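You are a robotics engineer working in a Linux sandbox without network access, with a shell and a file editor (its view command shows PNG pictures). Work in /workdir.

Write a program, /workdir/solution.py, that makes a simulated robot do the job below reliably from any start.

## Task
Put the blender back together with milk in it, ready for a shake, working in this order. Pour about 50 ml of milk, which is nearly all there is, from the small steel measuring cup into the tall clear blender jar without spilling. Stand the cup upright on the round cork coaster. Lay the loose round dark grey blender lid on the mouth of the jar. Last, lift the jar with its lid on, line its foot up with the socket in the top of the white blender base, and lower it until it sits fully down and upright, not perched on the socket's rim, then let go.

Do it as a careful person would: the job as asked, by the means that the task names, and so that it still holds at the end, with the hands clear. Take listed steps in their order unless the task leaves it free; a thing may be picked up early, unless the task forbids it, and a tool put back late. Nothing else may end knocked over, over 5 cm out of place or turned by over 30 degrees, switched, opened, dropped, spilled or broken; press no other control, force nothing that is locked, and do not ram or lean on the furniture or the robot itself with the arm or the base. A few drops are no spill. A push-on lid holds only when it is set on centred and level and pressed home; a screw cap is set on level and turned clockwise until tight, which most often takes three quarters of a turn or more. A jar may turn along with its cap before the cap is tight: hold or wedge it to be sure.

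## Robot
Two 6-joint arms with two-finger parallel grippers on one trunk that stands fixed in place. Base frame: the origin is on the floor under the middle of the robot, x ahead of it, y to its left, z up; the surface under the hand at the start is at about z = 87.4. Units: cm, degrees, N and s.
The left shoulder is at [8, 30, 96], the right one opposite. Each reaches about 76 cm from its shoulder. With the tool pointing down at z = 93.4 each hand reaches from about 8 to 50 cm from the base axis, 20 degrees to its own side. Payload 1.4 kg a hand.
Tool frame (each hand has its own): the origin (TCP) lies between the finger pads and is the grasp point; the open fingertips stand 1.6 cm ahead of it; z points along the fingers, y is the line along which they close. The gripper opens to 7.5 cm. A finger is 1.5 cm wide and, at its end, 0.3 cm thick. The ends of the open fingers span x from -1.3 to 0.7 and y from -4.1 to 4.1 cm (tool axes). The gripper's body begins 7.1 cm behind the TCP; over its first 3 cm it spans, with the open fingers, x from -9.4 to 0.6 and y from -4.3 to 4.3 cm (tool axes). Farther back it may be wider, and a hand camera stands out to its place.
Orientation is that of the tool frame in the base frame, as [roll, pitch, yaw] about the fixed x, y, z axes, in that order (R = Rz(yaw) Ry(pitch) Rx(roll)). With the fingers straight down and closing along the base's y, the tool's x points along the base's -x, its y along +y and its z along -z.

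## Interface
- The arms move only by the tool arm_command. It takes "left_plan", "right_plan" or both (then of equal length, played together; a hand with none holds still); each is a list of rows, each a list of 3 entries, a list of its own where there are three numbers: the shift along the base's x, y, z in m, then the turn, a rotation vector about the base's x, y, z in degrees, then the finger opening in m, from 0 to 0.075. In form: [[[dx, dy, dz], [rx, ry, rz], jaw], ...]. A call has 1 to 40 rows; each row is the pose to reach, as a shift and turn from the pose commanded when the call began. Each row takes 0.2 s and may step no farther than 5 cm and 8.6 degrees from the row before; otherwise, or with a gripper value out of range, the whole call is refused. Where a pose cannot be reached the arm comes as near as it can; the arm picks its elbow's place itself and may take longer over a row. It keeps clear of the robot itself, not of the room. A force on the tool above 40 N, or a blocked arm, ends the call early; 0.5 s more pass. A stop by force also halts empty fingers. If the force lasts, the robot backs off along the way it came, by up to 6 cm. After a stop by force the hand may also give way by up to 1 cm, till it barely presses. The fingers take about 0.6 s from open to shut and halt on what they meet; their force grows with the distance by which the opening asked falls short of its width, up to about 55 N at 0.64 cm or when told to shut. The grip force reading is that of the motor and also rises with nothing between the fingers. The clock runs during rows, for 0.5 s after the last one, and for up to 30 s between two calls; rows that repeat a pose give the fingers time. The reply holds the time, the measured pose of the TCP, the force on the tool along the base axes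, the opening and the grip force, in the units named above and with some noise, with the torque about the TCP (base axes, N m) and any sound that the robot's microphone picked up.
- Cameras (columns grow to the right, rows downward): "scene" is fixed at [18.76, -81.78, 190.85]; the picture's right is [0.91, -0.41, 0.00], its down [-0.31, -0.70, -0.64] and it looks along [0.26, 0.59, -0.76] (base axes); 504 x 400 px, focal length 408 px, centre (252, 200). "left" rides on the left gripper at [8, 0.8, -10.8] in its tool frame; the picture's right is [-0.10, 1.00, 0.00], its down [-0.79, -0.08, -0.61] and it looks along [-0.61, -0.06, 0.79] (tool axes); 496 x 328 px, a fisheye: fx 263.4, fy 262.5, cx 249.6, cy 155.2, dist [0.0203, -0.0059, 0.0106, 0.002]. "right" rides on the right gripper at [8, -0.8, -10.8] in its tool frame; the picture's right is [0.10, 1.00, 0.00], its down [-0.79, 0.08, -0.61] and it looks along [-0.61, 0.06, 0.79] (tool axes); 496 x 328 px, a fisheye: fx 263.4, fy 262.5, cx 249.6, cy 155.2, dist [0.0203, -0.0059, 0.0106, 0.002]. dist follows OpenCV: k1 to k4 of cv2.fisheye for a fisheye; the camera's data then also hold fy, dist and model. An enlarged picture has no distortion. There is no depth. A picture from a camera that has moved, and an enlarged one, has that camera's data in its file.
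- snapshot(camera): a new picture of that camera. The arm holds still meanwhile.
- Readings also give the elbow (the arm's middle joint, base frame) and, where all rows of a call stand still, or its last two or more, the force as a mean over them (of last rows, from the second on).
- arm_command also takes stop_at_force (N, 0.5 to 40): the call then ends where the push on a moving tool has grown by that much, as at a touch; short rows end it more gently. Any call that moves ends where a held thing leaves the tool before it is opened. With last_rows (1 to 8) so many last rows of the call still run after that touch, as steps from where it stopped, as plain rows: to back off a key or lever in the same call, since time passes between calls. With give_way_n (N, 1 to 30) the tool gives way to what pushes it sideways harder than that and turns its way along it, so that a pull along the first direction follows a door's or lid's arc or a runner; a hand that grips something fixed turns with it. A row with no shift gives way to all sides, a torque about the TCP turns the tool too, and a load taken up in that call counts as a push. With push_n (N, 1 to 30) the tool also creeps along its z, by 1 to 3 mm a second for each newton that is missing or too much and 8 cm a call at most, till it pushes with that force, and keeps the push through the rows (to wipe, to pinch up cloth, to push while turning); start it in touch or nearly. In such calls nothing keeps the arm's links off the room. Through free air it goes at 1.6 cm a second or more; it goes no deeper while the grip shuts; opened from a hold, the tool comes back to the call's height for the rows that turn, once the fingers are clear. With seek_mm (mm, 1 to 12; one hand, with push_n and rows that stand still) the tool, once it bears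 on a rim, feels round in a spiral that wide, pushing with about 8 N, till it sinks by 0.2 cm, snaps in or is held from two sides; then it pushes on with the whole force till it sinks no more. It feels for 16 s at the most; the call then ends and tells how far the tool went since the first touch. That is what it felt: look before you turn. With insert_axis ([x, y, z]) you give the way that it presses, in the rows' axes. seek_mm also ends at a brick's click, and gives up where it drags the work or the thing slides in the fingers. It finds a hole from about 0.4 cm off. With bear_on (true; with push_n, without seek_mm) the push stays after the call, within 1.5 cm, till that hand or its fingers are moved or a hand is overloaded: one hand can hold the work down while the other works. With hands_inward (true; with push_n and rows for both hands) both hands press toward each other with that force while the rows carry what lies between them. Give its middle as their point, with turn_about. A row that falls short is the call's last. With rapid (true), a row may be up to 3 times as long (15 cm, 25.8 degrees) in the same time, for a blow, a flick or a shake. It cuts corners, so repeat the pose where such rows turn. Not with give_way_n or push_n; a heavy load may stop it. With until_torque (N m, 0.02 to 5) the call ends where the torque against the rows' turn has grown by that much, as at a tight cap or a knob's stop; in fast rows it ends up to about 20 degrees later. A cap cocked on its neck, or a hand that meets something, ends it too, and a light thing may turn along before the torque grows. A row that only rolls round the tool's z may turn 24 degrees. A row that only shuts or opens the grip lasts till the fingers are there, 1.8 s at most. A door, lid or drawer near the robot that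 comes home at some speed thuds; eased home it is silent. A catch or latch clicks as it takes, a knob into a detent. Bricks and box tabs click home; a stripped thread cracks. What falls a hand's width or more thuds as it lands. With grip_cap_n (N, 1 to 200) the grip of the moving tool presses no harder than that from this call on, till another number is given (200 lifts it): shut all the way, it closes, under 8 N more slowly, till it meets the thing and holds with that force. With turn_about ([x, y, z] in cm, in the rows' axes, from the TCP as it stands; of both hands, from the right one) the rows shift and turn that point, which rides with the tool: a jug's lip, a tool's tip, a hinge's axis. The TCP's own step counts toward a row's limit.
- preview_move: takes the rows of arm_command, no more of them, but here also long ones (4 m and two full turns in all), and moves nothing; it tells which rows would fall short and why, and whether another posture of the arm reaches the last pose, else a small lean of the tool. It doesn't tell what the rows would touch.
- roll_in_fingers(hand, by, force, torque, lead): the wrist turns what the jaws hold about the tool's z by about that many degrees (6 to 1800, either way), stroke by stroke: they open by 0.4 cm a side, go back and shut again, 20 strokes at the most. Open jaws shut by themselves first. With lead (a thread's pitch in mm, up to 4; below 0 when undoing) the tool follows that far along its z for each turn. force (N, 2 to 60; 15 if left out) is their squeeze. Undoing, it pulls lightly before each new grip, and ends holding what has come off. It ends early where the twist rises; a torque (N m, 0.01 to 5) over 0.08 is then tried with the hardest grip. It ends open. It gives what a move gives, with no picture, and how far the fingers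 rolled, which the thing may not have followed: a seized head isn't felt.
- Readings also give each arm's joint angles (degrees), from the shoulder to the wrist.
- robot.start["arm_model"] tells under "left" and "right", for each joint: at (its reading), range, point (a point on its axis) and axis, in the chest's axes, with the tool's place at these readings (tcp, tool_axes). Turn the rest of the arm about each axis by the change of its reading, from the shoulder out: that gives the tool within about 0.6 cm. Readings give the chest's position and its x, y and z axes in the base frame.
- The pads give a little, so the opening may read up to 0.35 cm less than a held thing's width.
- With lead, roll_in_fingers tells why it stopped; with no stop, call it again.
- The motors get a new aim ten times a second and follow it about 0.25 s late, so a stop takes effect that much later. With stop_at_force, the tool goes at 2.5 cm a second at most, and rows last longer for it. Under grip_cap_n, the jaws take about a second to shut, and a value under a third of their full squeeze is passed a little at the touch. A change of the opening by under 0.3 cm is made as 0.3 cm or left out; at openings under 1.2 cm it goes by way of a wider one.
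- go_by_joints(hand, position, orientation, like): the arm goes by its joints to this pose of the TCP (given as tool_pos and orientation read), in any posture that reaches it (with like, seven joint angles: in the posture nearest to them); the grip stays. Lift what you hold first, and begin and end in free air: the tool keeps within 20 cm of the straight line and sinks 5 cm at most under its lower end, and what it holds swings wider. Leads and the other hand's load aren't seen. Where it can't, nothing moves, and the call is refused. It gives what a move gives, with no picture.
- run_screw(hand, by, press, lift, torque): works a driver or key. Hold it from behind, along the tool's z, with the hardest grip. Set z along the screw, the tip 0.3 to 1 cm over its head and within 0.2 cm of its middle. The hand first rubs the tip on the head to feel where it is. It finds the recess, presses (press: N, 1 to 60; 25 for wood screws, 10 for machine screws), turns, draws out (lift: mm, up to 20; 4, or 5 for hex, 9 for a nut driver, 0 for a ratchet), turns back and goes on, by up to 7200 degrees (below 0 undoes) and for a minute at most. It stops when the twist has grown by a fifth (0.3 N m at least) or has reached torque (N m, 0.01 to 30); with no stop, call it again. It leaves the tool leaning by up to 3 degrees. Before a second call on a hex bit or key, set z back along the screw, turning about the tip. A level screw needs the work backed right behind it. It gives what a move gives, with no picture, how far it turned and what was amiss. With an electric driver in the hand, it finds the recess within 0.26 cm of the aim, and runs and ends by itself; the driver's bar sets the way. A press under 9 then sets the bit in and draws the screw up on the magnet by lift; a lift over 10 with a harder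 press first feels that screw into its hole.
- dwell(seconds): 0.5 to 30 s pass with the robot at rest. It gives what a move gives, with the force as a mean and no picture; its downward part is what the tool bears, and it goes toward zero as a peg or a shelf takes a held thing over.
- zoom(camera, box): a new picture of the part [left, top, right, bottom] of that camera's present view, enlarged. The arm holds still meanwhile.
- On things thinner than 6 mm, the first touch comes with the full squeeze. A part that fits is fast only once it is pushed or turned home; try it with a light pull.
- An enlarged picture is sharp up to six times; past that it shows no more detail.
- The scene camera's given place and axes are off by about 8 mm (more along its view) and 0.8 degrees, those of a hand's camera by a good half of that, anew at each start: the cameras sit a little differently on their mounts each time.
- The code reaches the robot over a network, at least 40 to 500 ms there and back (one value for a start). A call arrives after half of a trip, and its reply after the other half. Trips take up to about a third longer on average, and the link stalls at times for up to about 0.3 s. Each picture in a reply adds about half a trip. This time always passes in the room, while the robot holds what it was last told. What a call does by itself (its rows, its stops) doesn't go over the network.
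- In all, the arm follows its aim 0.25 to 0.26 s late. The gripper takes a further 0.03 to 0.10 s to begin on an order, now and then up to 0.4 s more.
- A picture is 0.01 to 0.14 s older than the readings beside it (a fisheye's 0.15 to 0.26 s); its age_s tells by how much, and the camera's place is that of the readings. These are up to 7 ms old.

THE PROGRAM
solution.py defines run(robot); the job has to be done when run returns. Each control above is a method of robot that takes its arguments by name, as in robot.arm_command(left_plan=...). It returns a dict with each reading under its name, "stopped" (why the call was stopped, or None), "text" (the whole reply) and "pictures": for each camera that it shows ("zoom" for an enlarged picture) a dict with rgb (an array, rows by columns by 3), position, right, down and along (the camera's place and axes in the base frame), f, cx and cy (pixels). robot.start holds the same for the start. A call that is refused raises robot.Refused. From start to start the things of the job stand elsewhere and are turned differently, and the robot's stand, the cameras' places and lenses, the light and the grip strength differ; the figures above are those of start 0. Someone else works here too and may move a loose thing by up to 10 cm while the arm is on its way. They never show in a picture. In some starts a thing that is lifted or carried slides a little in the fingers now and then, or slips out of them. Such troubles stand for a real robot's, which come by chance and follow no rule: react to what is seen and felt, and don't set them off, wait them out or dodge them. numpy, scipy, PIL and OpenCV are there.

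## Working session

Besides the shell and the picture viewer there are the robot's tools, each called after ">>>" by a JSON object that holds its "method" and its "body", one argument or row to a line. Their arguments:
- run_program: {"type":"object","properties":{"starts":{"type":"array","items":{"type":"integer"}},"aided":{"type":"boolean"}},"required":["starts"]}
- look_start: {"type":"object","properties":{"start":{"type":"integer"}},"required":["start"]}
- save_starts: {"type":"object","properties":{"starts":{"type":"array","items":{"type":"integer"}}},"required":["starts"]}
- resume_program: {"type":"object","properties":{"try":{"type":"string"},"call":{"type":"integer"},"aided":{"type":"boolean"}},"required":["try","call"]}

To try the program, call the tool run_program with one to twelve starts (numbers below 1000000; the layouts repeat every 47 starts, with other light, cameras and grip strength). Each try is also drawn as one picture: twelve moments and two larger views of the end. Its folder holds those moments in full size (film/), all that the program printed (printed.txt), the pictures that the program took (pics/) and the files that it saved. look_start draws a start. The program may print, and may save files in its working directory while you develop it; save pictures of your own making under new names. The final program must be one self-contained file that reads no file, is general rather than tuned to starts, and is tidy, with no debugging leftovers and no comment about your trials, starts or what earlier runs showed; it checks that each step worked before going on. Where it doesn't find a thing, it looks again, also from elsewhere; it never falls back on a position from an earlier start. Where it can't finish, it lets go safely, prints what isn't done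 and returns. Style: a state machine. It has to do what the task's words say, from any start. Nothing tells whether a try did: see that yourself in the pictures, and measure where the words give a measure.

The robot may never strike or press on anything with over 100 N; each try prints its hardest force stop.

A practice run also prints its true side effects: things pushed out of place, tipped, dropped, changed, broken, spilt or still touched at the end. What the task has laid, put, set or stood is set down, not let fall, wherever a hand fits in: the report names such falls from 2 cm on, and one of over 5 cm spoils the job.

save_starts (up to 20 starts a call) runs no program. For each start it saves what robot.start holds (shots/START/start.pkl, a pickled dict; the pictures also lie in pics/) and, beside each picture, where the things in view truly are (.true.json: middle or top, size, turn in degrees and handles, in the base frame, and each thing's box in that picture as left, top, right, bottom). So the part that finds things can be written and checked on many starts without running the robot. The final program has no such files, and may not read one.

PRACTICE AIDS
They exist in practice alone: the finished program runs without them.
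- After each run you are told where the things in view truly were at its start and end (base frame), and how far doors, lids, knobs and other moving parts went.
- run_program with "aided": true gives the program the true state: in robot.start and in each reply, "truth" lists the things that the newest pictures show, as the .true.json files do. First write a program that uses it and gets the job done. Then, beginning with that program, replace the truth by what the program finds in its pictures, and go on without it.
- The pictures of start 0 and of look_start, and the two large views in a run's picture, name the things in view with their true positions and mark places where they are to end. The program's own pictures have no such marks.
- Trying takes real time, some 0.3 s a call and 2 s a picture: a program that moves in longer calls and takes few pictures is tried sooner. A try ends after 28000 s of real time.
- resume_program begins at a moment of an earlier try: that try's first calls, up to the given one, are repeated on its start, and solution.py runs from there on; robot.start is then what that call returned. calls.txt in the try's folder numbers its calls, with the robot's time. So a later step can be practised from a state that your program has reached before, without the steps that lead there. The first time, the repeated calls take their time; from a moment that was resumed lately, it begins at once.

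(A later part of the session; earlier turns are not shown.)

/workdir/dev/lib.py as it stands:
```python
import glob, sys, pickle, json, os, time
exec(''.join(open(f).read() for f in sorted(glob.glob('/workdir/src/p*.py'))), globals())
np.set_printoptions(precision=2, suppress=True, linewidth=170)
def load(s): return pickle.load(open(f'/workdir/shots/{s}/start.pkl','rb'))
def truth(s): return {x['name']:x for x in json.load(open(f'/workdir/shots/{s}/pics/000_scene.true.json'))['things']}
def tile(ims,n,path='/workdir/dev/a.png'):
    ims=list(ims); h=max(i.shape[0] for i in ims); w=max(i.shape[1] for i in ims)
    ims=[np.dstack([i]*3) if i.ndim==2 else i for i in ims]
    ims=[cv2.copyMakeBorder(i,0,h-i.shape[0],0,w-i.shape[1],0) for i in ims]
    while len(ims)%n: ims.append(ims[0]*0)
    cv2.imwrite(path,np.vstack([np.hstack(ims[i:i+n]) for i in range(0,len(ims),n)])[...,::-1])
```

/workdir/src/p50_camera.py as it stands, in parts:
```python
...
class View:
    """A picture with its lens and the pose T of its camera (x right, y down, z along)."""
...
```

>>> {"method": "run_program", "body": {
  "starts": [0,2,5,8,11,12,17,19,23,27,31,38],
  "aided": true
}}

```text
start 0: the program ran to its end; ended at 7 s after 11 calls; force stops 0; side effects: none; picture: runs/029_start0/film.png
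truly, at the start (base frame, cm): measuring cup middle [49.5, -33.8, 94.0], turned -173.0 degrees; blender jar middle [48.7, -6.2, 102.4], turned -117.0 degrees; cork coaster middle [45.2, 15.9, 91.6], turned -55.0 degrees; blender jar lid middle [50.0, -50.0, 93.5], turned -180.0 degrees; blender base jar seat top [76.5, -26.5, 104.9], turned -80.0 degrees; knotted salt sachet middle [47.5, 38.5, 95.5], turned 180.0 degrees; crumpled freezer bag middle [57.0, 54.0, 93.1], turned 180.0 degrees; coffee carafe middle [46.1, -86.3, 104.2], turned 138.0 degrees; small cutting board middle [56.0, 58.5, 91.6], turned -180.0 degrees; corner cupboard door middle [25.3, -69.9, 48.7], turned to 0.0 degrees (shut 0.0, open 100.0); pot cupboard right door middle [39.9, 27.1, 48.7], turned to 0.0 degrees (shut 0.0, open 100.0)
truly, at the end (base frame, cm): measuring cup middle [49.5, -33.8, 94.0], turned -173.0 degrees; blender jar middle [48.7, -6.2, 102.4], turned -117.0 degrees; cork coaster middle [45.2, 15.9, 91.6], turned -55.0 degrees; blender jar lid middle [50.0, -50.0, 93.5], turned -180.0 degrees; blender base jar seat top [76.5, -26.5, 104.9], turned -80.0 degrees; knotted salt sachet middle [47.5, 38.5, 95.5], turned 180.0 degrees; aluminium dutch pot middle [-7.3, -76.5, 97.7], turned -155.0 degrees; aluminium dutch pot lid middle [-7.3, -76.5, 104.8], turned -155.0 degrees
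truly, parts that move: corner cupboard door turns from 0 (shut) to 100 (open) degrees: 0 at the start, 0 to 0 on the way, 0 at the end; pot cupboard right door turns from 0 (shut) to 100 (open) degrees: 0 at the start, 0 to 0 on the way, 0 at the end

start 2: the program ran to its end; ended at 8 s after 11 calls; force stops 0; side effects: none; picture: runs/029_start2/film.png
truly, at the start (base frame, cm): measuring cup middle [43.0, -24.0, 94.0], turned 155.0 degrees; blender jar middle [51.0, -0.4, 102.4], turned 87.0 degrees; cork coaster middle [50.4, 17.3, 91.6], turned 156.0 degrees; blender jar lid middle [50.0, -40.0, 93.5], turned -180.0 degrees; blender base jar seat top [76.5, -16.5, 104.9], turned -80.0 degrees; knotted salt sachet middle [47.5, 48.5, 95.5], turned 180.0 degrees; blender base dial middle [66.7, -18.2, 98.4], turned to 0.0 degrees (shut 0.0, open 140.0); kettle switch middle [69.4, -31.0, 95.2], turned to 0.0 degrees (shut 0.0, open 14.0); pot cupboard right door middle [39.9, 37.1, 48.7], turned to 0.0 degrees (shut 0.0, open 100.0); broccoli floret middle [70.2, 20.8, 100.8], turned -107.0 degrees; broccoli floret middle [68.3, 15.1, 101.3], turned -31.0 degrees; broccoli floret middle [68.2, 18.7, 105.2], turned -104.0 degrees; broccoli floret middle [70.7, 17.2, 97.1], turned 115.0 degrees; breakfast top drawer middle [57.8, -1.7, 70.4], slid to 0.0 (shut 0.0, open 40.0); crumpled freezer bag middle [57.0, 64.0, 93.1], turned 180.0 degrees; broccoli floret middle [71.4, 13.5, 96.0], turned -87.0 degrees
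truly, at the end (base frame, cm): measuring cup middle [43.0, -24.0, 94.0], turned 155.0 degrees; blender jar middle [51.0, -0.4, 102.4], turned 87.0 degrees; cork coaster middle [50.4, 17.3, 91.6], turned 156.0 degrees; blender jar lid middle [50.0, -40.0, 93.5], turned -180.0 degrees; blender base jar seat top [76.5, -16.5, 104.9], turned -80.0 degrees; aluminium dutch pot lid middle [-7.3, -66.5, 104.8], turned -155.0 degrees; aluminium dutch pot middle [-7.3, -66.5, 97.7], turned -155.0 degrees; knotted salt sachet middle [47.5, 48.5, 95.5], turned 180.0 degrees
truly, parts that move: blender base dial turns from 0 (shut) to 140 (open) degrees: 0 at the start, 0 to 0 on the way, 0 at the end; kettle switch turns from 0 (shut) to 14 (open) degrees: 0 at the start, 0 to 0 on the way, 0 at the end; pot cupboard right door turns from 0 (shut) to 100 (open) degrees: 0 at the start, 0 to 0 on the way, 0 at the end; breakfast top drawer slides from 0 (shut) to 400 (open) mm: 0 at the start, 0 to 0 on the way, 0 at the end

start 5: the program ran to its end; ended at 10 s after 11 calls; force stops 0; side effects: none; picture: runs/029_start5/film.png
truly, at the start (base frame, cm): measuring cup middle [51.0, -33.7, 94.0], turned -6.0 degrees; blender jar middle [46.4, -11.7, 102.4], turned 156.0 degrees; cork coaster middle [52.4, 6.8, 91.6], turned -90.0 degrees; blender jar lid middle [50.0, -50.0, 93.5], turned -180.0 degrees; blender base jar seat top [76.5, -26.5, 104.9], turned -80.0 degrees; knotted salt sachet middle [47.5, 38.5, 95.5], turned 180.0 degrees; crumpled freezer bag middle [57.0, 54.0, 93.1], turned 180.0 degrees; coffee carafe middle [46.1, -86.3, 104.2], turned 138.0 degrees; small cutting board middle [56.0, 58.5, 91.6], turned -180.0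 degrees; coffee maker brew button middle [41.0, -80.0, 118.6], slid to -0.0 (shut 0.0, open 0.3); corner cupboard door middle [25.3, -69.9, 48.7], turned to 0.0 degrees (shut 0.0, open 100.0); pot cupboard right door middle [39.9, 27.1, 48.7], turned to 0.0 degrees (shut 0.0, open 100.0)
truly, at the end (base frame, cm): measuring cup middle [51.0, -33.7, 94.0], turned -6.0 degrees; blender jar middle [46.4, -11.7, 102.4], turned 156.0 degrees; cork coaster middle [52.4, 6.8, 91.6], turned -90.0 degrees; blender jar lid middle [50.0, -50.0, 93.5], turned -180.0 degrees; blender base jar seat top [76.5, -26.5, 104.9], turned -80.0 degrees; knotted salt sachet middle [47.5, 38.5, 95.5], turned 180.0 degrees; aluminium dutch pot lid middle [-7.3, -76.5, 104.8], turned -155.0 degrees; aluminium dutch pot middle [-7.3, -76.5, 97.7], turned -155.0 degrees
truly, parts that move: coffee maker brew button slides from 0 (shut) to 3 (open) mm: -0 at the start, -0 to -0 on the way, -0 at the end; corner cupboard door turns from 0 (shut) to 100 (open) degrees: 0 at the start, 0 to 0 on the way, 0 at the end; pot cupboard right door turns from 0 (shut) to 100 (open) degrees: 0 at the start, 0 to 0 on the way, 0 at the end

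start 8: the program ran to its end; ended at 8 s after 11 calls; force stops 0; side effects: none; picture: runs/029_start8/film.png
truly, at the start (base frame, cm): measuring cup middle [48.3, -18.3, 94.0], turned 7.0 degrees; blender jar middle [54.6, 0.0, 102.4], turned 180.0 degrees; cork coaster middle [49.2, 25.1, 91.6], turned -172.0 degrees; blender jar lid middle [50.0, -40.0, 93.5], turned -180.0 degrees; blender base jar seat top [76.5, -16.5, 104.9], turned -80.0 degrees; knotted salt sachet middle [47.5, 48.5, 95.5], turned 180.0 degrees; blender base dial middle [66.7, -18.2, 98.4], turned to 0.0 degrees (shut 0.0, open 140.0); kettle switch middle [69.4, -31.0, 95.2], turned to 0.0 degrees (shut 0.0, open 14.0); pot cupboard right door middle [39.9, 37.1, 48.7], turned to 0.0 degrees (shut 0.0, open 100.0); broccoli floret middle [68.2, 18.7, 105.2], turned -104.0 degrees; broccoli floret middle [68.3, 15.1, 101.3], turned -31.0 degrees; crumpled freezer bag middle [57.0, 64.0, 93.1], turned 180.0 degrees; breakfast top drawer middle [57.8, -1.7, 70.4], slid to 0.0 (shut 0.0, open 40.0)
truly, at the end (base frame, cm): measuring cup middle [48.3, -18.3, 94.0], turned 7.0 degrees; blender jar middle [54.6, 0.0, 102.4], turned 180.0 degrees; cork coaster middle [49.2, 25.1, 91.6], turned -172.0 degrees; blender jar lid middle [50.0, -40.0, 93.5], turned -180.0 degrees; blender base jar seat top [76.5, -16.5, 104.9], turned -80.0 degrees; aluminium dutch pot lid middle [-7.3, -66.5, 104.8], turned -155.0 degrees; aluminium dutch pot middle [-7.3, -66.5, 97.7], turned -155.0 degrees; knotted salt sachet middle [47.5, 48.5, 95.5], turned 180.0 degrees
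truly, parts that move: blender base dial turns from 0 (shut) to 140 (open) degrees: 0 at the start, 0 to 0 on the way, 0 at the end; kettle switch turns from 0 (shut) to 14 (open) degrees: 0 at the start, 0 to 0 on the way, 0 at the end; pot cupboard right door turns from 0 (shut) to 100 (open) degrees: 0 at the start, 0 to 0 on the way, 0 at the end; breakfast top drawer slides from 0 (shut) to 400 (open) mm: 0 at the start, 0 to 0 on the way, 0 at the end

start 11: the program ran to its end; ended at 12 s after 11 calls; force stops 0; side effects: none; picture: runs/029_start11/film.png
truly, at the start (base frame, cm): measuring cup middle [48.9, -18.0, 94.0], turned -156.0 degrees; blender jar middle [46.4, 1.3, 102.4], turned -21.0 degrees; cork coaster middle [47.6, 19.4, 91.6], turned 26.0 degrees; blender jar lid middle [50.0, -40.0, 93.5], turned -180.0 degrees; blender base jar seat top [76.5, -16.5, 104.9], turned -80.0 degrees; knotted salt sachet middle [47.5, 48.5, 95.5], turned 180.0 degrees; blender base dial middle [66.7, -18.2, 98.4], turned to 0.0 degrees (shut 0.0, open 140.0); kettle switch middle [69.4, -31.0, 95.2], turned to 0.0 degrees (shut 0.0, open 14.0); pot cupboard right door middle [39.9, 37.1, 48.7], turned to 0.0 degrees (shut 0.0, open 100.0); broccoli floret middle [68.2, 18.7, 105.2], turned -104.0 degrees; broccoli floret middle [70.2, 20.8, 100.8], turned -107.0 degrees; broccoli floret middle [68.3, 15.1, 101.3], turned -31.0 degrees; breakfast top drawer middle [57.8, -1.7, 70.4], slid to 0.0 (shut 0.0, open 40.0); crumpled freezer bag middle [57.0, 64.0, 93.1], turned 180.0 degrees; broccoli floret middle [71.4, 13.5, 96.0], turned -87.0 degrees
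truly, at the end (base frame, cm): measuring cup middle [48.9, -18.0, 94.0], turned -156.0 degrees; blender jar middle [46.4, 1.3, 102.4], turned -21.0 degrees; cork coaster middle [47.6, 19.4, 91.6], turned 26.0 degrees; blender jar lid middle [50.0, -40.0, 93.5], turned -180.0 degrees; blender base jar seat top [76.5, -16.5, 104.9], turned -80.0 degrees; aluminium dutch pot middle [-7.3, -66.5, 97.7], turned -155.0 degrees; aluminium dutch pot lid middle [-7.3, -66.5, 104.8], turned -155.0 degrees; knotted salt sachet middle [47.5, 48.5, 95.5], turned 180.0 degrees
truly, parts that move: blender base dial turns from 0 (shut) to 140 (open) degrees: 0 at the start, 0 to 0 on the way, 0 at the end; kettle switch turns from 0 (shut) to 14 (open) degrees: 0 at the start, 0 to 0 on the way, 0 at the end; pot cupboard right door turns from 0 (shut) to 100 (open) degrees: 0 at the start, 0 to 0 on the way, 0 at the end; breakfast top drawer slides from 0 (shut) to 400 (open) mm: 0 at the start, 0 to 0 on the way, 0 at the end

start 12: the program ran to its end; ended at 12 s after 11 calls; force stops 0; side effects: none; picture: runs/029_start12/film.png
truly, at the start (base frame, cm): measuring cup middle [41.9, -29.1, 94.0], turned -75.0 degrees; blender jar middle [45.0, -10.8, 102.4], turned -2.0 degrees; cork coaster middle [49.9, 5.8, 91.6], turned -148.0 degrees; blender jar lid middle [50.0, -50.0, 93.5], turned -180.0 degrees; blender base jar seat top [76.5, -26.5, 104.9], turned -80.0 degrees; knotted salt sachet middle [47.5, 38.5, 95.5], turned 180.0 degrees; crumpled freezer bag middle [57.0, 54.0, 93.1], turned 180.0 degrees; small cutting board middle [56.0, 58.5, 91.6], turned -180.0 degrees; blender base dial middle [66.7, -28.2, 98.4], turned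 to 0.0 degrees (shut 0.0, open 140.0); kettle switch middle [69.4, -41.0, 95.2], turned to 0.0 degrees (shut 0.0, open 14.0); pot cupboard right door middle [39.9, 27.1, 48.7], turned to 0.0 degrees (shut 0.0, open 100.0); breakfast top drawer middle [57.8, -11.7, 70.4], slid to 0.0 (shut 0.0, open 40.0)
truly, at the end (base frame, cm): measuring cup middle [41.9, -29.1, 94.0], turned -75.0 degrees; blender jar middle [45.0, -10.8, 102.4], turned -2.0 degrees; cork coaster middle [49.9, 5.8, 91.6], turned -148.0 degrees; blender jar lid middle [50.0, -50.0, 93.5], turned -180.0 degrees; blender base jar seat top [76.5, -26.5, 104.9], turned -80.0 degrees; knotted salt sachet middle [47.5, 38.5, 95.5], turned 180.0 degrees; aluminium dutch pot lid middle [-7.3, -76.5, 104.8], turned -155.0 degrees; aluminium dutch pot middle [-7.3, -76.5, 97.7], turned -155.0 degrees
truly, parts that move: blender base dial turns from 0 (shut) to 140 (open) degrees: 0 at the start, 0 to 0 on the way, 0 at the end; kettle switch turns from 0 (shut) to 14 (open) degrees: 0 at the start, 0 to 0 on the way, 0 at the end; pot cupboard right door turns from 0 (shut) to 100 (open) degrees: 0 at the start, 0 to 0 on the way, 0 at the end; breakfast top drawer slides from 0 (shut) to 400 (open) mm: 0 at the start, 0 to 0 on the way, 0 at the end

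start 17: the program ran to its end; ended at 11 s after 11 calls; force stops 0; side effects: none; picture: runs/029_start17/film.png
truly, at the start (base frame, cm): measuring cup middle [51.1, -23.1, 94.0], turned -166.0 degrees; blender jar middle [49.9, -1.8, 102.4], turned 81.0 degrees; cork coaster middle [54.0, 21.6, 91.6], turned 27.0 degrees; blender jar lid middle [50.0, -40.0, 93.5], turned -180.0 degrees; blender base jar seat top [76.5, -16.5, 104.9], turned -80.0 degrees; knotted salt sachet middle [47.5, 48.5, 95.5], turned 180.0 degrees; blender base dial middle [66.7, -18.2, 98.4], turned to 0.0 degrees (shut 0.0, open 140.0); kettle switch middle [69.4, -31.0, 95.2], turned to 0.0 degrees (shut 0.0, open 14.0); pot cupboard right door middle [39.9, 37.1, 48.7], turned to 0.0 degrees (shut 0.0, open 100.0); broccoli floret middle [68.3, 15.1, 101.3], turned -31.0 degrees; broccoli floret middle [68.2, 18.7, 105.2], turned -104.0 degrees; breakfast top drawer middle [57.8, -1.7, 70.4], slid to 0.0 (shut 0.0, open 40.0); crumpled freezer bag middle [57.0, 64.0, 93.1], turned 180.0 degrees; broccoli floret middle [71.4, 13.5, 96.0], turned -87.0 degrees; broccoli floret middle [70.0, 10.7, 98.8], turned 165.0 degrees
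truly, at the end (base frame, cm): measuring cup middle [51.1, -23.1, 94.0], turned -166.0 degrees; blender jar middle [49.9, -1.8, 102.4], turned 81.0 degrees; cork coaster middle [54.0, 21.6, 91.6], turned 27.0 degrees; blender jar lid middle [50.0, -40.0, 93.5], turned -180.0 degrees; blender base jar seat top [76.5, -16.5, 104.9], turned -80.0 degrees; aluminium dutch pot lid middle [-7.3, -66.5, 104.8], turned -155.0 degrees; aluminium dutch pot middle [-7.3, -66.5, 97.7], turned -155.0 degrees; knotted salt sachet middle [47.5, 48.5, 95.5], turned 180.0 degrees
truly, parts that move: blender base dial turns from 0 (shut) to 140 (open) degrees: 0 at the start, 0 to 0 on the way, 0 at the end; kettle switch turns from 0 (shut) to 14 (open) degrees: 0 at the start, 0 to 0 on the way, 0 at the end; pot cupboard right door turns from 0 (shut) to 100 (open) degrees: 0 at the start, 0 to 0 on the way, 0 at the end; breakfast top drawer slides from 0 (shut) to 400 (open) mm: 0 at the start, 0 to 0 on the way, 0 at the end

start 19: the program ran to its end; ended at 14 s after 11 calls; force stops 0; side effects: none; picture: runs/029_start19/film.png
truly, at the start (base frame, cm): measuring cup middle [43.9, -18.5, 94.0], turned 90.0 degrees; blender jar middle [54.6, 0.0, 102.4], turned 180.0 degrees; cork coaster middle [45.1, 17.8, 91.6], turned -74.0 degrees; blender jar lid middle [50.0, -40.0, 93.5], turned -180.0 degrees; blender base jar seat top [76.5, -16.5, 104.9], turned -80.0 degrees; knotted salt sachet middle [47.5, 48.5, 95.5], turned 180.0 degrees; blender base dial middle [66.7, -18.2, 98.4], turned to 0.0 degrees (shut 0.0, open 140.0); breakfast top drawer middle [57.8, -1.7, 70.4], slid to 0.0 (shut 0.0, open 40.0); kettle switch middle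 [69.4, -31.0, 95.2], turned to 0.0 degrees (shut 0.0, open 14.0); pot cupboard right door middle [39.9, 37.1, 48.7], turned to 0.0 degrees (shut 0.0, open 100.0); broccoli floret middle [70.2, 20.8, 100.8], turned -107.0 degrees; broccoli floret middle [68.3, 15.1, 101.3], turned -31.0 degrees; broccoli floret middle [68.2, 18.7, 105.2], turned -104.0 degrees; crumpled freezer bag middle [57.0, 64.0, 93.1], turned 180.0 degrees; broccoli floret middle [71.4, 13.5, 96.0], turned -87.0 degrees; broccoli floret middle [70.0, 10.7, 98.8], turned 165.0 degrees
truly, at the end (base frame, cm): measuring cup middle [43.9, -18.5, 94.0], turned 90.0 degrees; blender jar middle [54.6, 0.0, 102.4], turned 180.0 degrees; cork coaster middle [45.1, 17.8, 91.6], turned -74.0 degrees; blender jar lid middle [50.0, -40.0, 93.5], turned -180.0 degrees; blender base jar seat top [76.5, -16.5, 104.9], turned -80.0 degrees; aluminium dutch pot middle [-7.3, -66.5, 97.7], turned -155.0 degrees; aluminium dutch pot lid middle [-7.3, -66.5, 104.8], turned -155.0 degrees; knotted salt sachet middle [47.5, 48.5, 95.5], turned 180.0 degrees; coffee carafe middle [46.1, -76.3, 104.2], turned 138.0 degrees
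truly, parts that move: blender base dial turns from 0 (shut) to 140 (open) degrees: 0 at the start, 0 to 0 on the way, 0 at the end; breakfast top drawer slides from 0 (shut) to 400 (open) mm: 0 at the start, 0 to 0 on the way, 0 at the end; kettle switch turns from 0 (shut) to 14 (open) degrees: 0 at the start, 0 to 0 on the way, 0 at the end; pot cupboard right door turns from 0 (shut) to 100 (open) degrees: 0 at the start, 0 to 0 on the way, 0 at the end

start 23: the program ran to its end; ended at 8 s after 11 calls; force stops 0; side effects: none; picture: runs/029_start23/film.png
truly, at the start (base frame, cm): measuring cup middle [46.8, -14.3, 94.0], turned 131.0 degrees; blender jar middle [49.3, 5.0, 102.4], turned -168.0 degrees; cork coaster middle [51.3, 23.9, 91.6], turned 42.0 degrees; blender jar lid middle [50.0, -40.0, 93.5], turned -180.0 degrees; blender base jar seat top [76.5, -16.5, 104.9], turned -80.0 degrees; knotted salt sachet middle [47.5, 48.5, 95.5], turned 180.0 degrees; blender base dial middle [66.7, -18.2, 98.4], turned to 0.0 degrees (shut 0.0, open 140.0); kettle switch middle [69.4, -31.0, 95.2], turned to 0.0 degrees (shut 0.0, open 14.0); pot cupboard right door middle [39.9, 37.1, 48.7], turned to 0.0 degrees (shut 0.0, open 100.0); broccoli floret middle [70.2, 20.8, 100.8], turned -107.0 degrees; broccoli floret middle [68.3, 15.1, 101.3], turned -31.0 degrees; broccoli floret middle [68.2, 18.7, 105.2], turned -104.0 degrees; breakfast top drawer middle [57.8, -1.7, 70.4], slid to 0.0 (shut 0.0, open 40.0); crumpled freezer bag middle [57.0, 64.0, 93.1], turned 180.0 degrees; broccoli floret middle [71.4, 13.5, 96.0], turned -87.0 degrees; broccoli floret middle [70.0, 10.7, 98.8], turned 165.0 degrees
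truly, at the end (base frame, cm): measuring cup middle [46.8, -14.3, 94.0], turned 131.0 degrees; blender jar middle [49.3, 5.0, 102.4], turned -168.0 degrees; cork coaster middle [51.3, 23.9, 91.6], turned 42.0 degrees; blender jar lid middle [50.0, -40.0, 93.5], turned -180.0 degrees; blender base jar seat top [76.5, -16.5, 104.9], turned -80.0 degrees; aluminium dutch pot middle [-7.3, -66.5, 97.7], turned -155.0 degrees; aluminium dutch pot lid middle [-7.3, -66.5, 104.8], turned -155.0 degrees; knotted salt sachet middle [47.5, 48.5, 95.5], turned 180.0 degrees
truly, parts that move: blender base dial turns from 0 (shut) to 140 (open) degrees: 0 at the start, 0 to 0 on the way, 0 at the end; kettle switch turns from 0 (shut) to 14 (open) degrees: 0 at the start, 0 to 0 on the way, 0 at the end; pot cupboard right door turns from 0 (shut) to 100 (open) degrees: 0 at the start, 0 to 0 on the way, 0 at the end; breakfast top drawer slides from 0 (shut) to 400 (open) mm: 0 at the start, 0 to 0 on the way, 0 at the end

start 27: the program ran to its end; ended at 11 s after 11 calls; force stops 0; side effects: none; picture: runs/029_start27/film.png
truly, at the start (base frame, cm): measuring cup middle [47.1, -19.2, 94.0], turned 102.0 degrees; blender jar middle [54.6, 0.0, 102.4], turned 180.0 degrees; cork coaster middle [41.4, 28.7, 91.6], turned -103.0 degrees; blender jar lid middle [50.0, -40.0, 93.5], turned -180.0 degrees; blender base jar seat top [76.5, -16.5, 104.9], turned -80.0 degrees; knotted salt sachet middle [47.5, 48.5, 95.5], turned 180.0 degrees; blender base dial middle [66.7, -18.2, 98.4], turned to 0.0 degrees (shut 0.0, open 140.0); kettle switch middle [69.4, -31.0, 95.2], turned to 0.0 degrees (shut 0.0, open 14.0); pot cupboard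 right door middle [39.9, 37.1, 48.7], turned to 0.0 degrees (shut 0.0, open 100.0); broccoli floret middle [68.2, 18.7, 105.2], turned -104.0 degrees; broccoli floret middle [68.3, 15.1, 101.3], turned -31.0 degrees; broccoli floret middle [70.7, 17.2, 97.1], turned 115.0 degrees; crumpled freezer bag middle [57.0, 64.0, 93.1], turned 180.0 degrees; breakfast top drawer middle [57.8, -1.7, 70.4], slid to 0.0 (shut 0.0, open 40.0); broccoli floret middle [71.4, 13.5, 96.0], turned -87.0 degrees
truly, at the end (base frame, cm): measuring cup middle [47.1, -19.2, 94.0], turned 102.0 degrees; blender jar middle [54.6, 0.0, 102.4], turned 180.0 degrees; cork coaster middle [41.4, 28.7, 91.6], turned -103.0 degrees; blender jar lid middle [50.0, -40.0, 93.5], turned -180.0 degrees; blender base jar seat top [76.5, -16.5, 104.9], turned -80.0 degrees; aluminium dutch pot middle [-7.3, -66.5, 97.7], turned -155.0 degrees; aluminium dutch pot lid middle [-7.3, -66.5, 104.8], turned -155.0 degrees; knotted salt sachet middle [47.5, 48.5, 95.5], turned 180.0 degrees
truly, parts that move: blender base dial turns from 0 (shut) to 140 (open) degrees: 0 at the start, 0 to 0 on the way, 0 at the end; kettle switch turns from 0 (shut) to 14 (open) degrees: 0 at the start, 0 to 0 on the way, 0 at the end; pot cupboard right door turns from 0 (shut) to 100 (open) degrees: 0 at the start, 0 to 0 on the way, 0 at the end; breakfast top drawer slides from 0 (shut) to 400 (open) mm: 0 at the start, 0 to 0 on the way, 0 at the end

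start 31: the program ran to its end; ended at 9 s after 11 calls; force stops 0; side effects: none; picture: runs/029_start31/film.png
truly, at the start (base frame, cm): measuring cup middle [50.8, -35.2, 94.0], turned 170.0 degrees; blender jar middle [45.8, -10.0, 102.4], turned 163.0 degrees; cork coaster middle [53.2, 12.8, 91.6], turned 89.0 degrees; blender jar lid middle [50.0, -50.0, 93.5], turned -180.0 degrees; blender base jar seat top [76.5, -26.5, 104.9], turned -80.0 degrees; knotted salt sachet middle [47.5, 38.5, 95.5], turned 180.0 degrees; crumpled freezer bag middle [57.0, 54.0, 93.1], turned 180.0 degrees; coffee carafe middle [46.1, -86.3, 104.2], turned 138.0 degrees; small cutting board middle [56.0, 58.5, 91.6], turned -180.0 degrees; corner cupboard door middle [25.3, -69.9, 48.7], turned to 0.0 degrees (shut 0.0, open 100.0); pot cupboard right door middle [39.9, 27.1, 48.7], turned to 0.0 degrees (shut 0.0, open 100.0)
truly, at the end (base frame, cm): measuring cup middle [50.8, -35.2, 94.0], turned 170.0 degrees; blender jar middle [45.8, -10.0, 102.4], turned 163.0 degrees; cork coaster middle [53.2, 12.8, 91.6], turned 89.0 degrees; blender jar lid middle [50.0, -50.0, 93.5], turned -180.0 degrees; blender base jar seat top [76.5, -26.5, 104.9], turned -80.0 degrees; knotted salt sachet middle [47.5, 38.5, 95.5], turned 180.0 degrees; aluminium dutch pot lid middle [-7.3, -76.5, 104.8], turned -155.0 degrees; aluminium dutch pot middle [-7.3, -76.5, 97.7], turned -155.0 degrees
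truly, parts that move: corner cupboard door turns from 0 (shut) to 100 (open) degrees: 0 at the start, 0 to 0 on the way, 0 at the end; pot cupboard right door turns from 0 (shut) to 100 (open) degrees: 0 at the start, 0 to 0 on the way, 0 at the end

start 38: the program ran to its end; ended at 11 s after 11 calls; force stops 0; side effects: none; picture: runs/029_start38/film.png
truly, at the start (base frame, cm): measuring cup middle [45.4, -21.1, 94.0], turned -145.0 degrees; blender jar middle [42.6, 12.1, 102.4], turned -88.0 degrees; cork coaster middle [45.5, 28.7, 91.6], turned 6.0 degrees; blender jar lid middle [50.0, -40.0, 93.5], turned -180.0 degrees; blender base jar seat top [76.5, -16.5, 104.9], turned -80.0 degrees; knotted salt sachet middle [47.5, 48.5, 95.5], turned 180.0 degrees; kettle switch middle [69.4, -31.0, 95.2], turned to 0.0 degrees (shut 0.0, open 14.0); pot cupboard right door middle [39.9, 37.1, 48.7], turned to 0.0 degrees (shut 0.0, open 100.0); broccoli floret middle [68.2, 18.7, 105.2], turned -104.0 degrees; broccoli floret middle [68.3, 15.1, 101.3], turned -31.0 degrees; blender base dial middle [66.7, -18.2, 98.4], turned to 0.0 degrees (shut 0.0, open 140.0); crumpled freezer bag middle [57.0, 64.0, 93.1], turned 180.0 degrees; coffee carafe middle [46.1, -76.3, 104.2], turned 138.0 degrees; broccoli floret middle [71.4, 13.5, 96.0], turned -87.0 degrees; broccoli floret middle [70.0, 10.7, 98.8], turned 165.0 degrees
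truly, at the end (base frame, cm): measuring cup middle [45.4, -21.1, 94.0], turned -145.0 degrees; blender jar middle [42.6, 12.1, 102.4], turned -88.0 degrees; cork coaster middle [45.5, 28.7, 91.6], turned 6.0 degrees; blender jar lid middle [50.0, -40.0, 93.5], turned -180.0 degrees; blender base jar seat top [76.5, -16.5, 104.9], turned -80.0 degrees; aluminium dutch pot middle [-7.3, -66.5, 97.7], turned -155.0 degrees; aluminium dutch pot lid middle [-7.3, -66.5, 104.8], turned -155.0 degrees; knotted salt sachet middle [47.5, 48.5, 95.5], turned 180.0 degrees
truly, parts that move: kettle switch turns from 0 (shut) to 14 (open) degrees: 0 at the start, 0 to 0 on the way, 0 at the end; pot cupboard right door turns from 0 (shut) to 100 (open) degrees: 0 at the start, 0 to 0 on the way, 0 at the end; blender base dial turns from 0 (shut) to 140 (open) degrees: 0 at the start, 0 to 0 on the way, 0 at the end
```

```bash
ls /workdir/runs | tail -12
```

```text
029_start0
029_start11
029_start12
029_start17
029_start19
029_start2
029_start23
029_start27
029_start31
029_start38
029_start5
029_start8
```

```bash
cd /workdir/dev; cat >> lib.py <<'E'
def mkview(d):
    v=View.__new__(View); v.__dict__.update(d); return v
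def data(s,run='029'):
    d=pickle.load(open(f'/workdir/runs/{run}_start{s}/data.pkl','rb')); return d['th'],[mkview(x) for x in d['strips']],{k:mkview(x) for k,x in d['views'].items()}
SS=[0,2,5,8,11,12,17,19,23,27,31,38]
def small(im,f): return cv2.resize(im,None,fx=f,fy=f,interpolation=cv2.INTER_AREA)
E
python - <<'E'
from lib import *
D=[data(s) for s in SS]
tile([small(d[2]['cup'].rgb,0.75) for d in D],4,'a.png'); tile([small(d[2]['jar'].rgb,0.75) for d in D],4,'b.png')
E
```

```text
(no output)
```

View /workdir/dev/a.png

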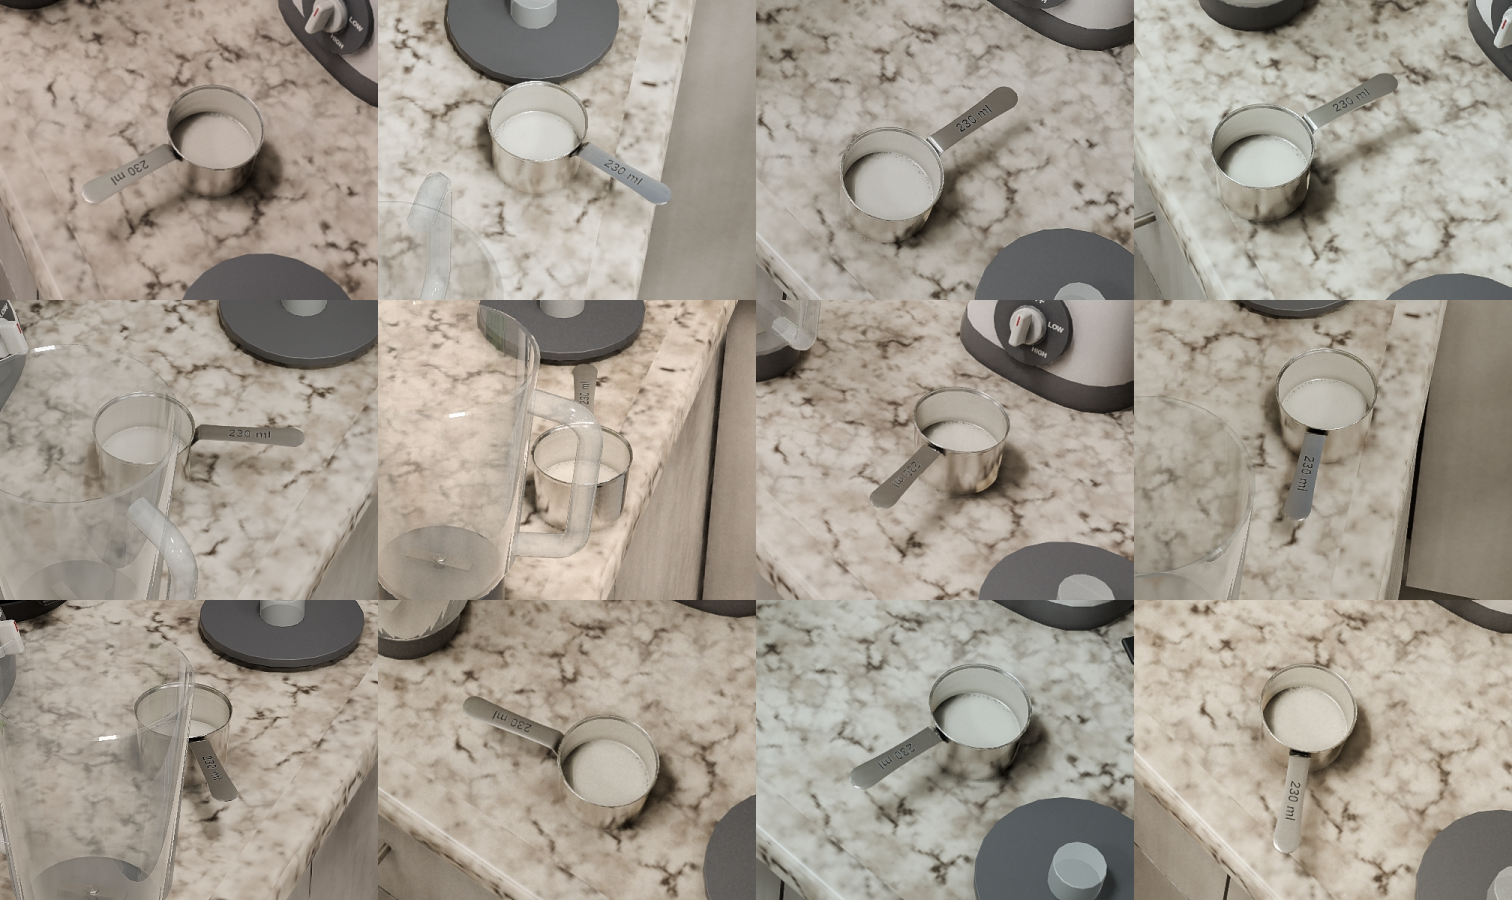

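View /workdir/dev/b.png

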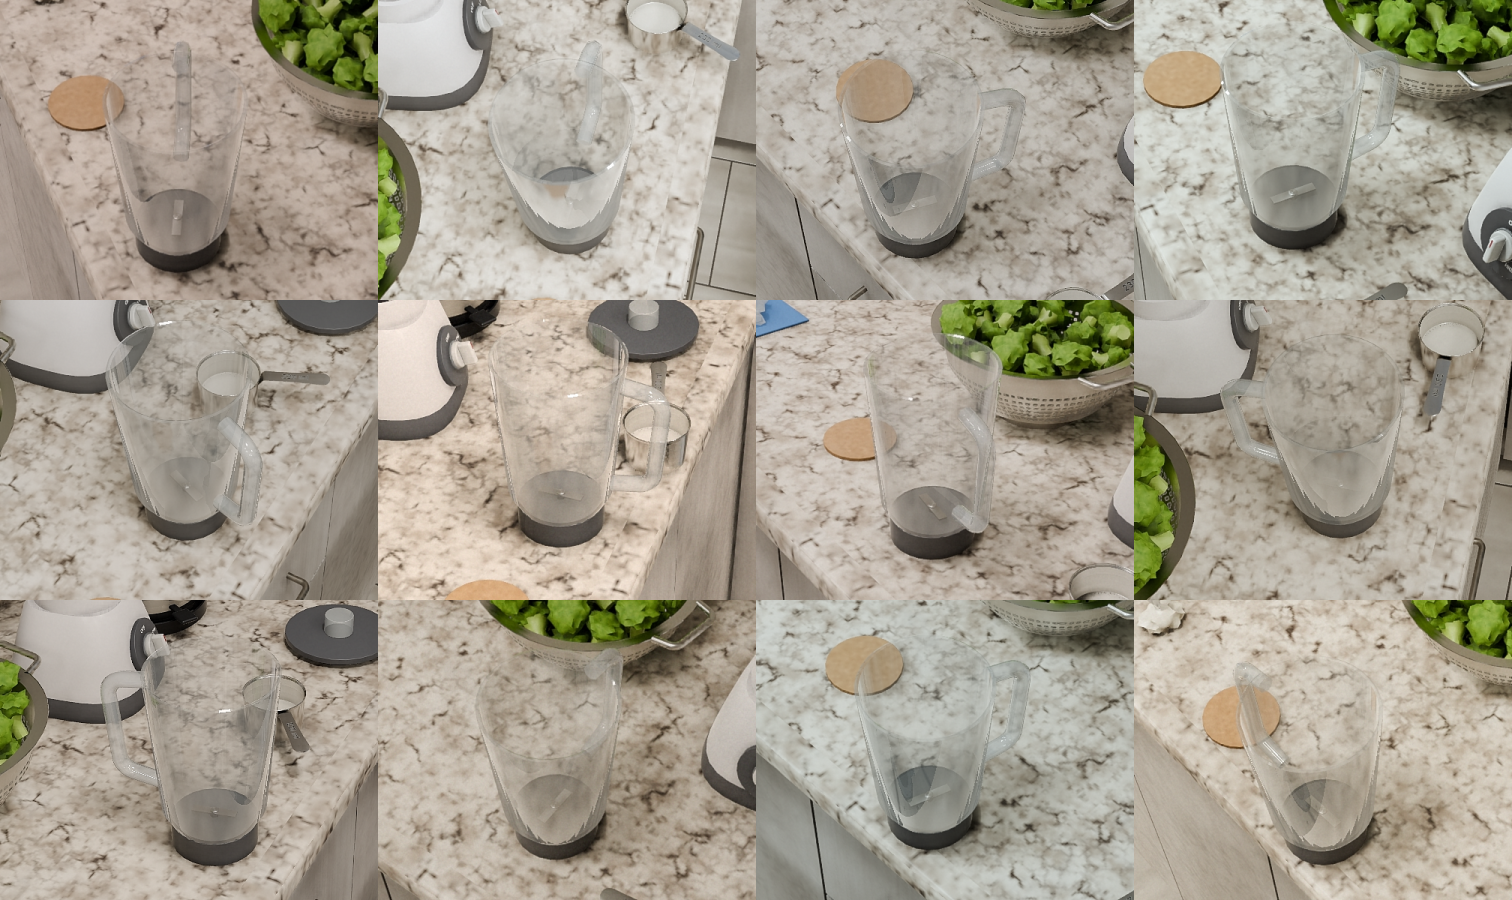

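```bash
cd /workdir/dev; python - <<'E'
from lib import *
D=[data(s) for s in SS]
c=lambda im,f=1:small(im[50:350,90:414],f)
tile([c(D[i][2]['base'].rgb) for i in (0,1,4,5,6)]+[c(D[i][2]['lid'].rgb) for i in (0,1,5,8)]+[c(D[1][2]['coaster'].rgb)],5,'a.png')
tile([cv2.resize(D[i][2]['jar'].rgb[20:390,120:400],None,fx=1.8,fy=1.8,interpolation=cv2.INTER_CUBIC) for i in (3,5,8)],3,'b.png')
E
```

```text
(no output)
```

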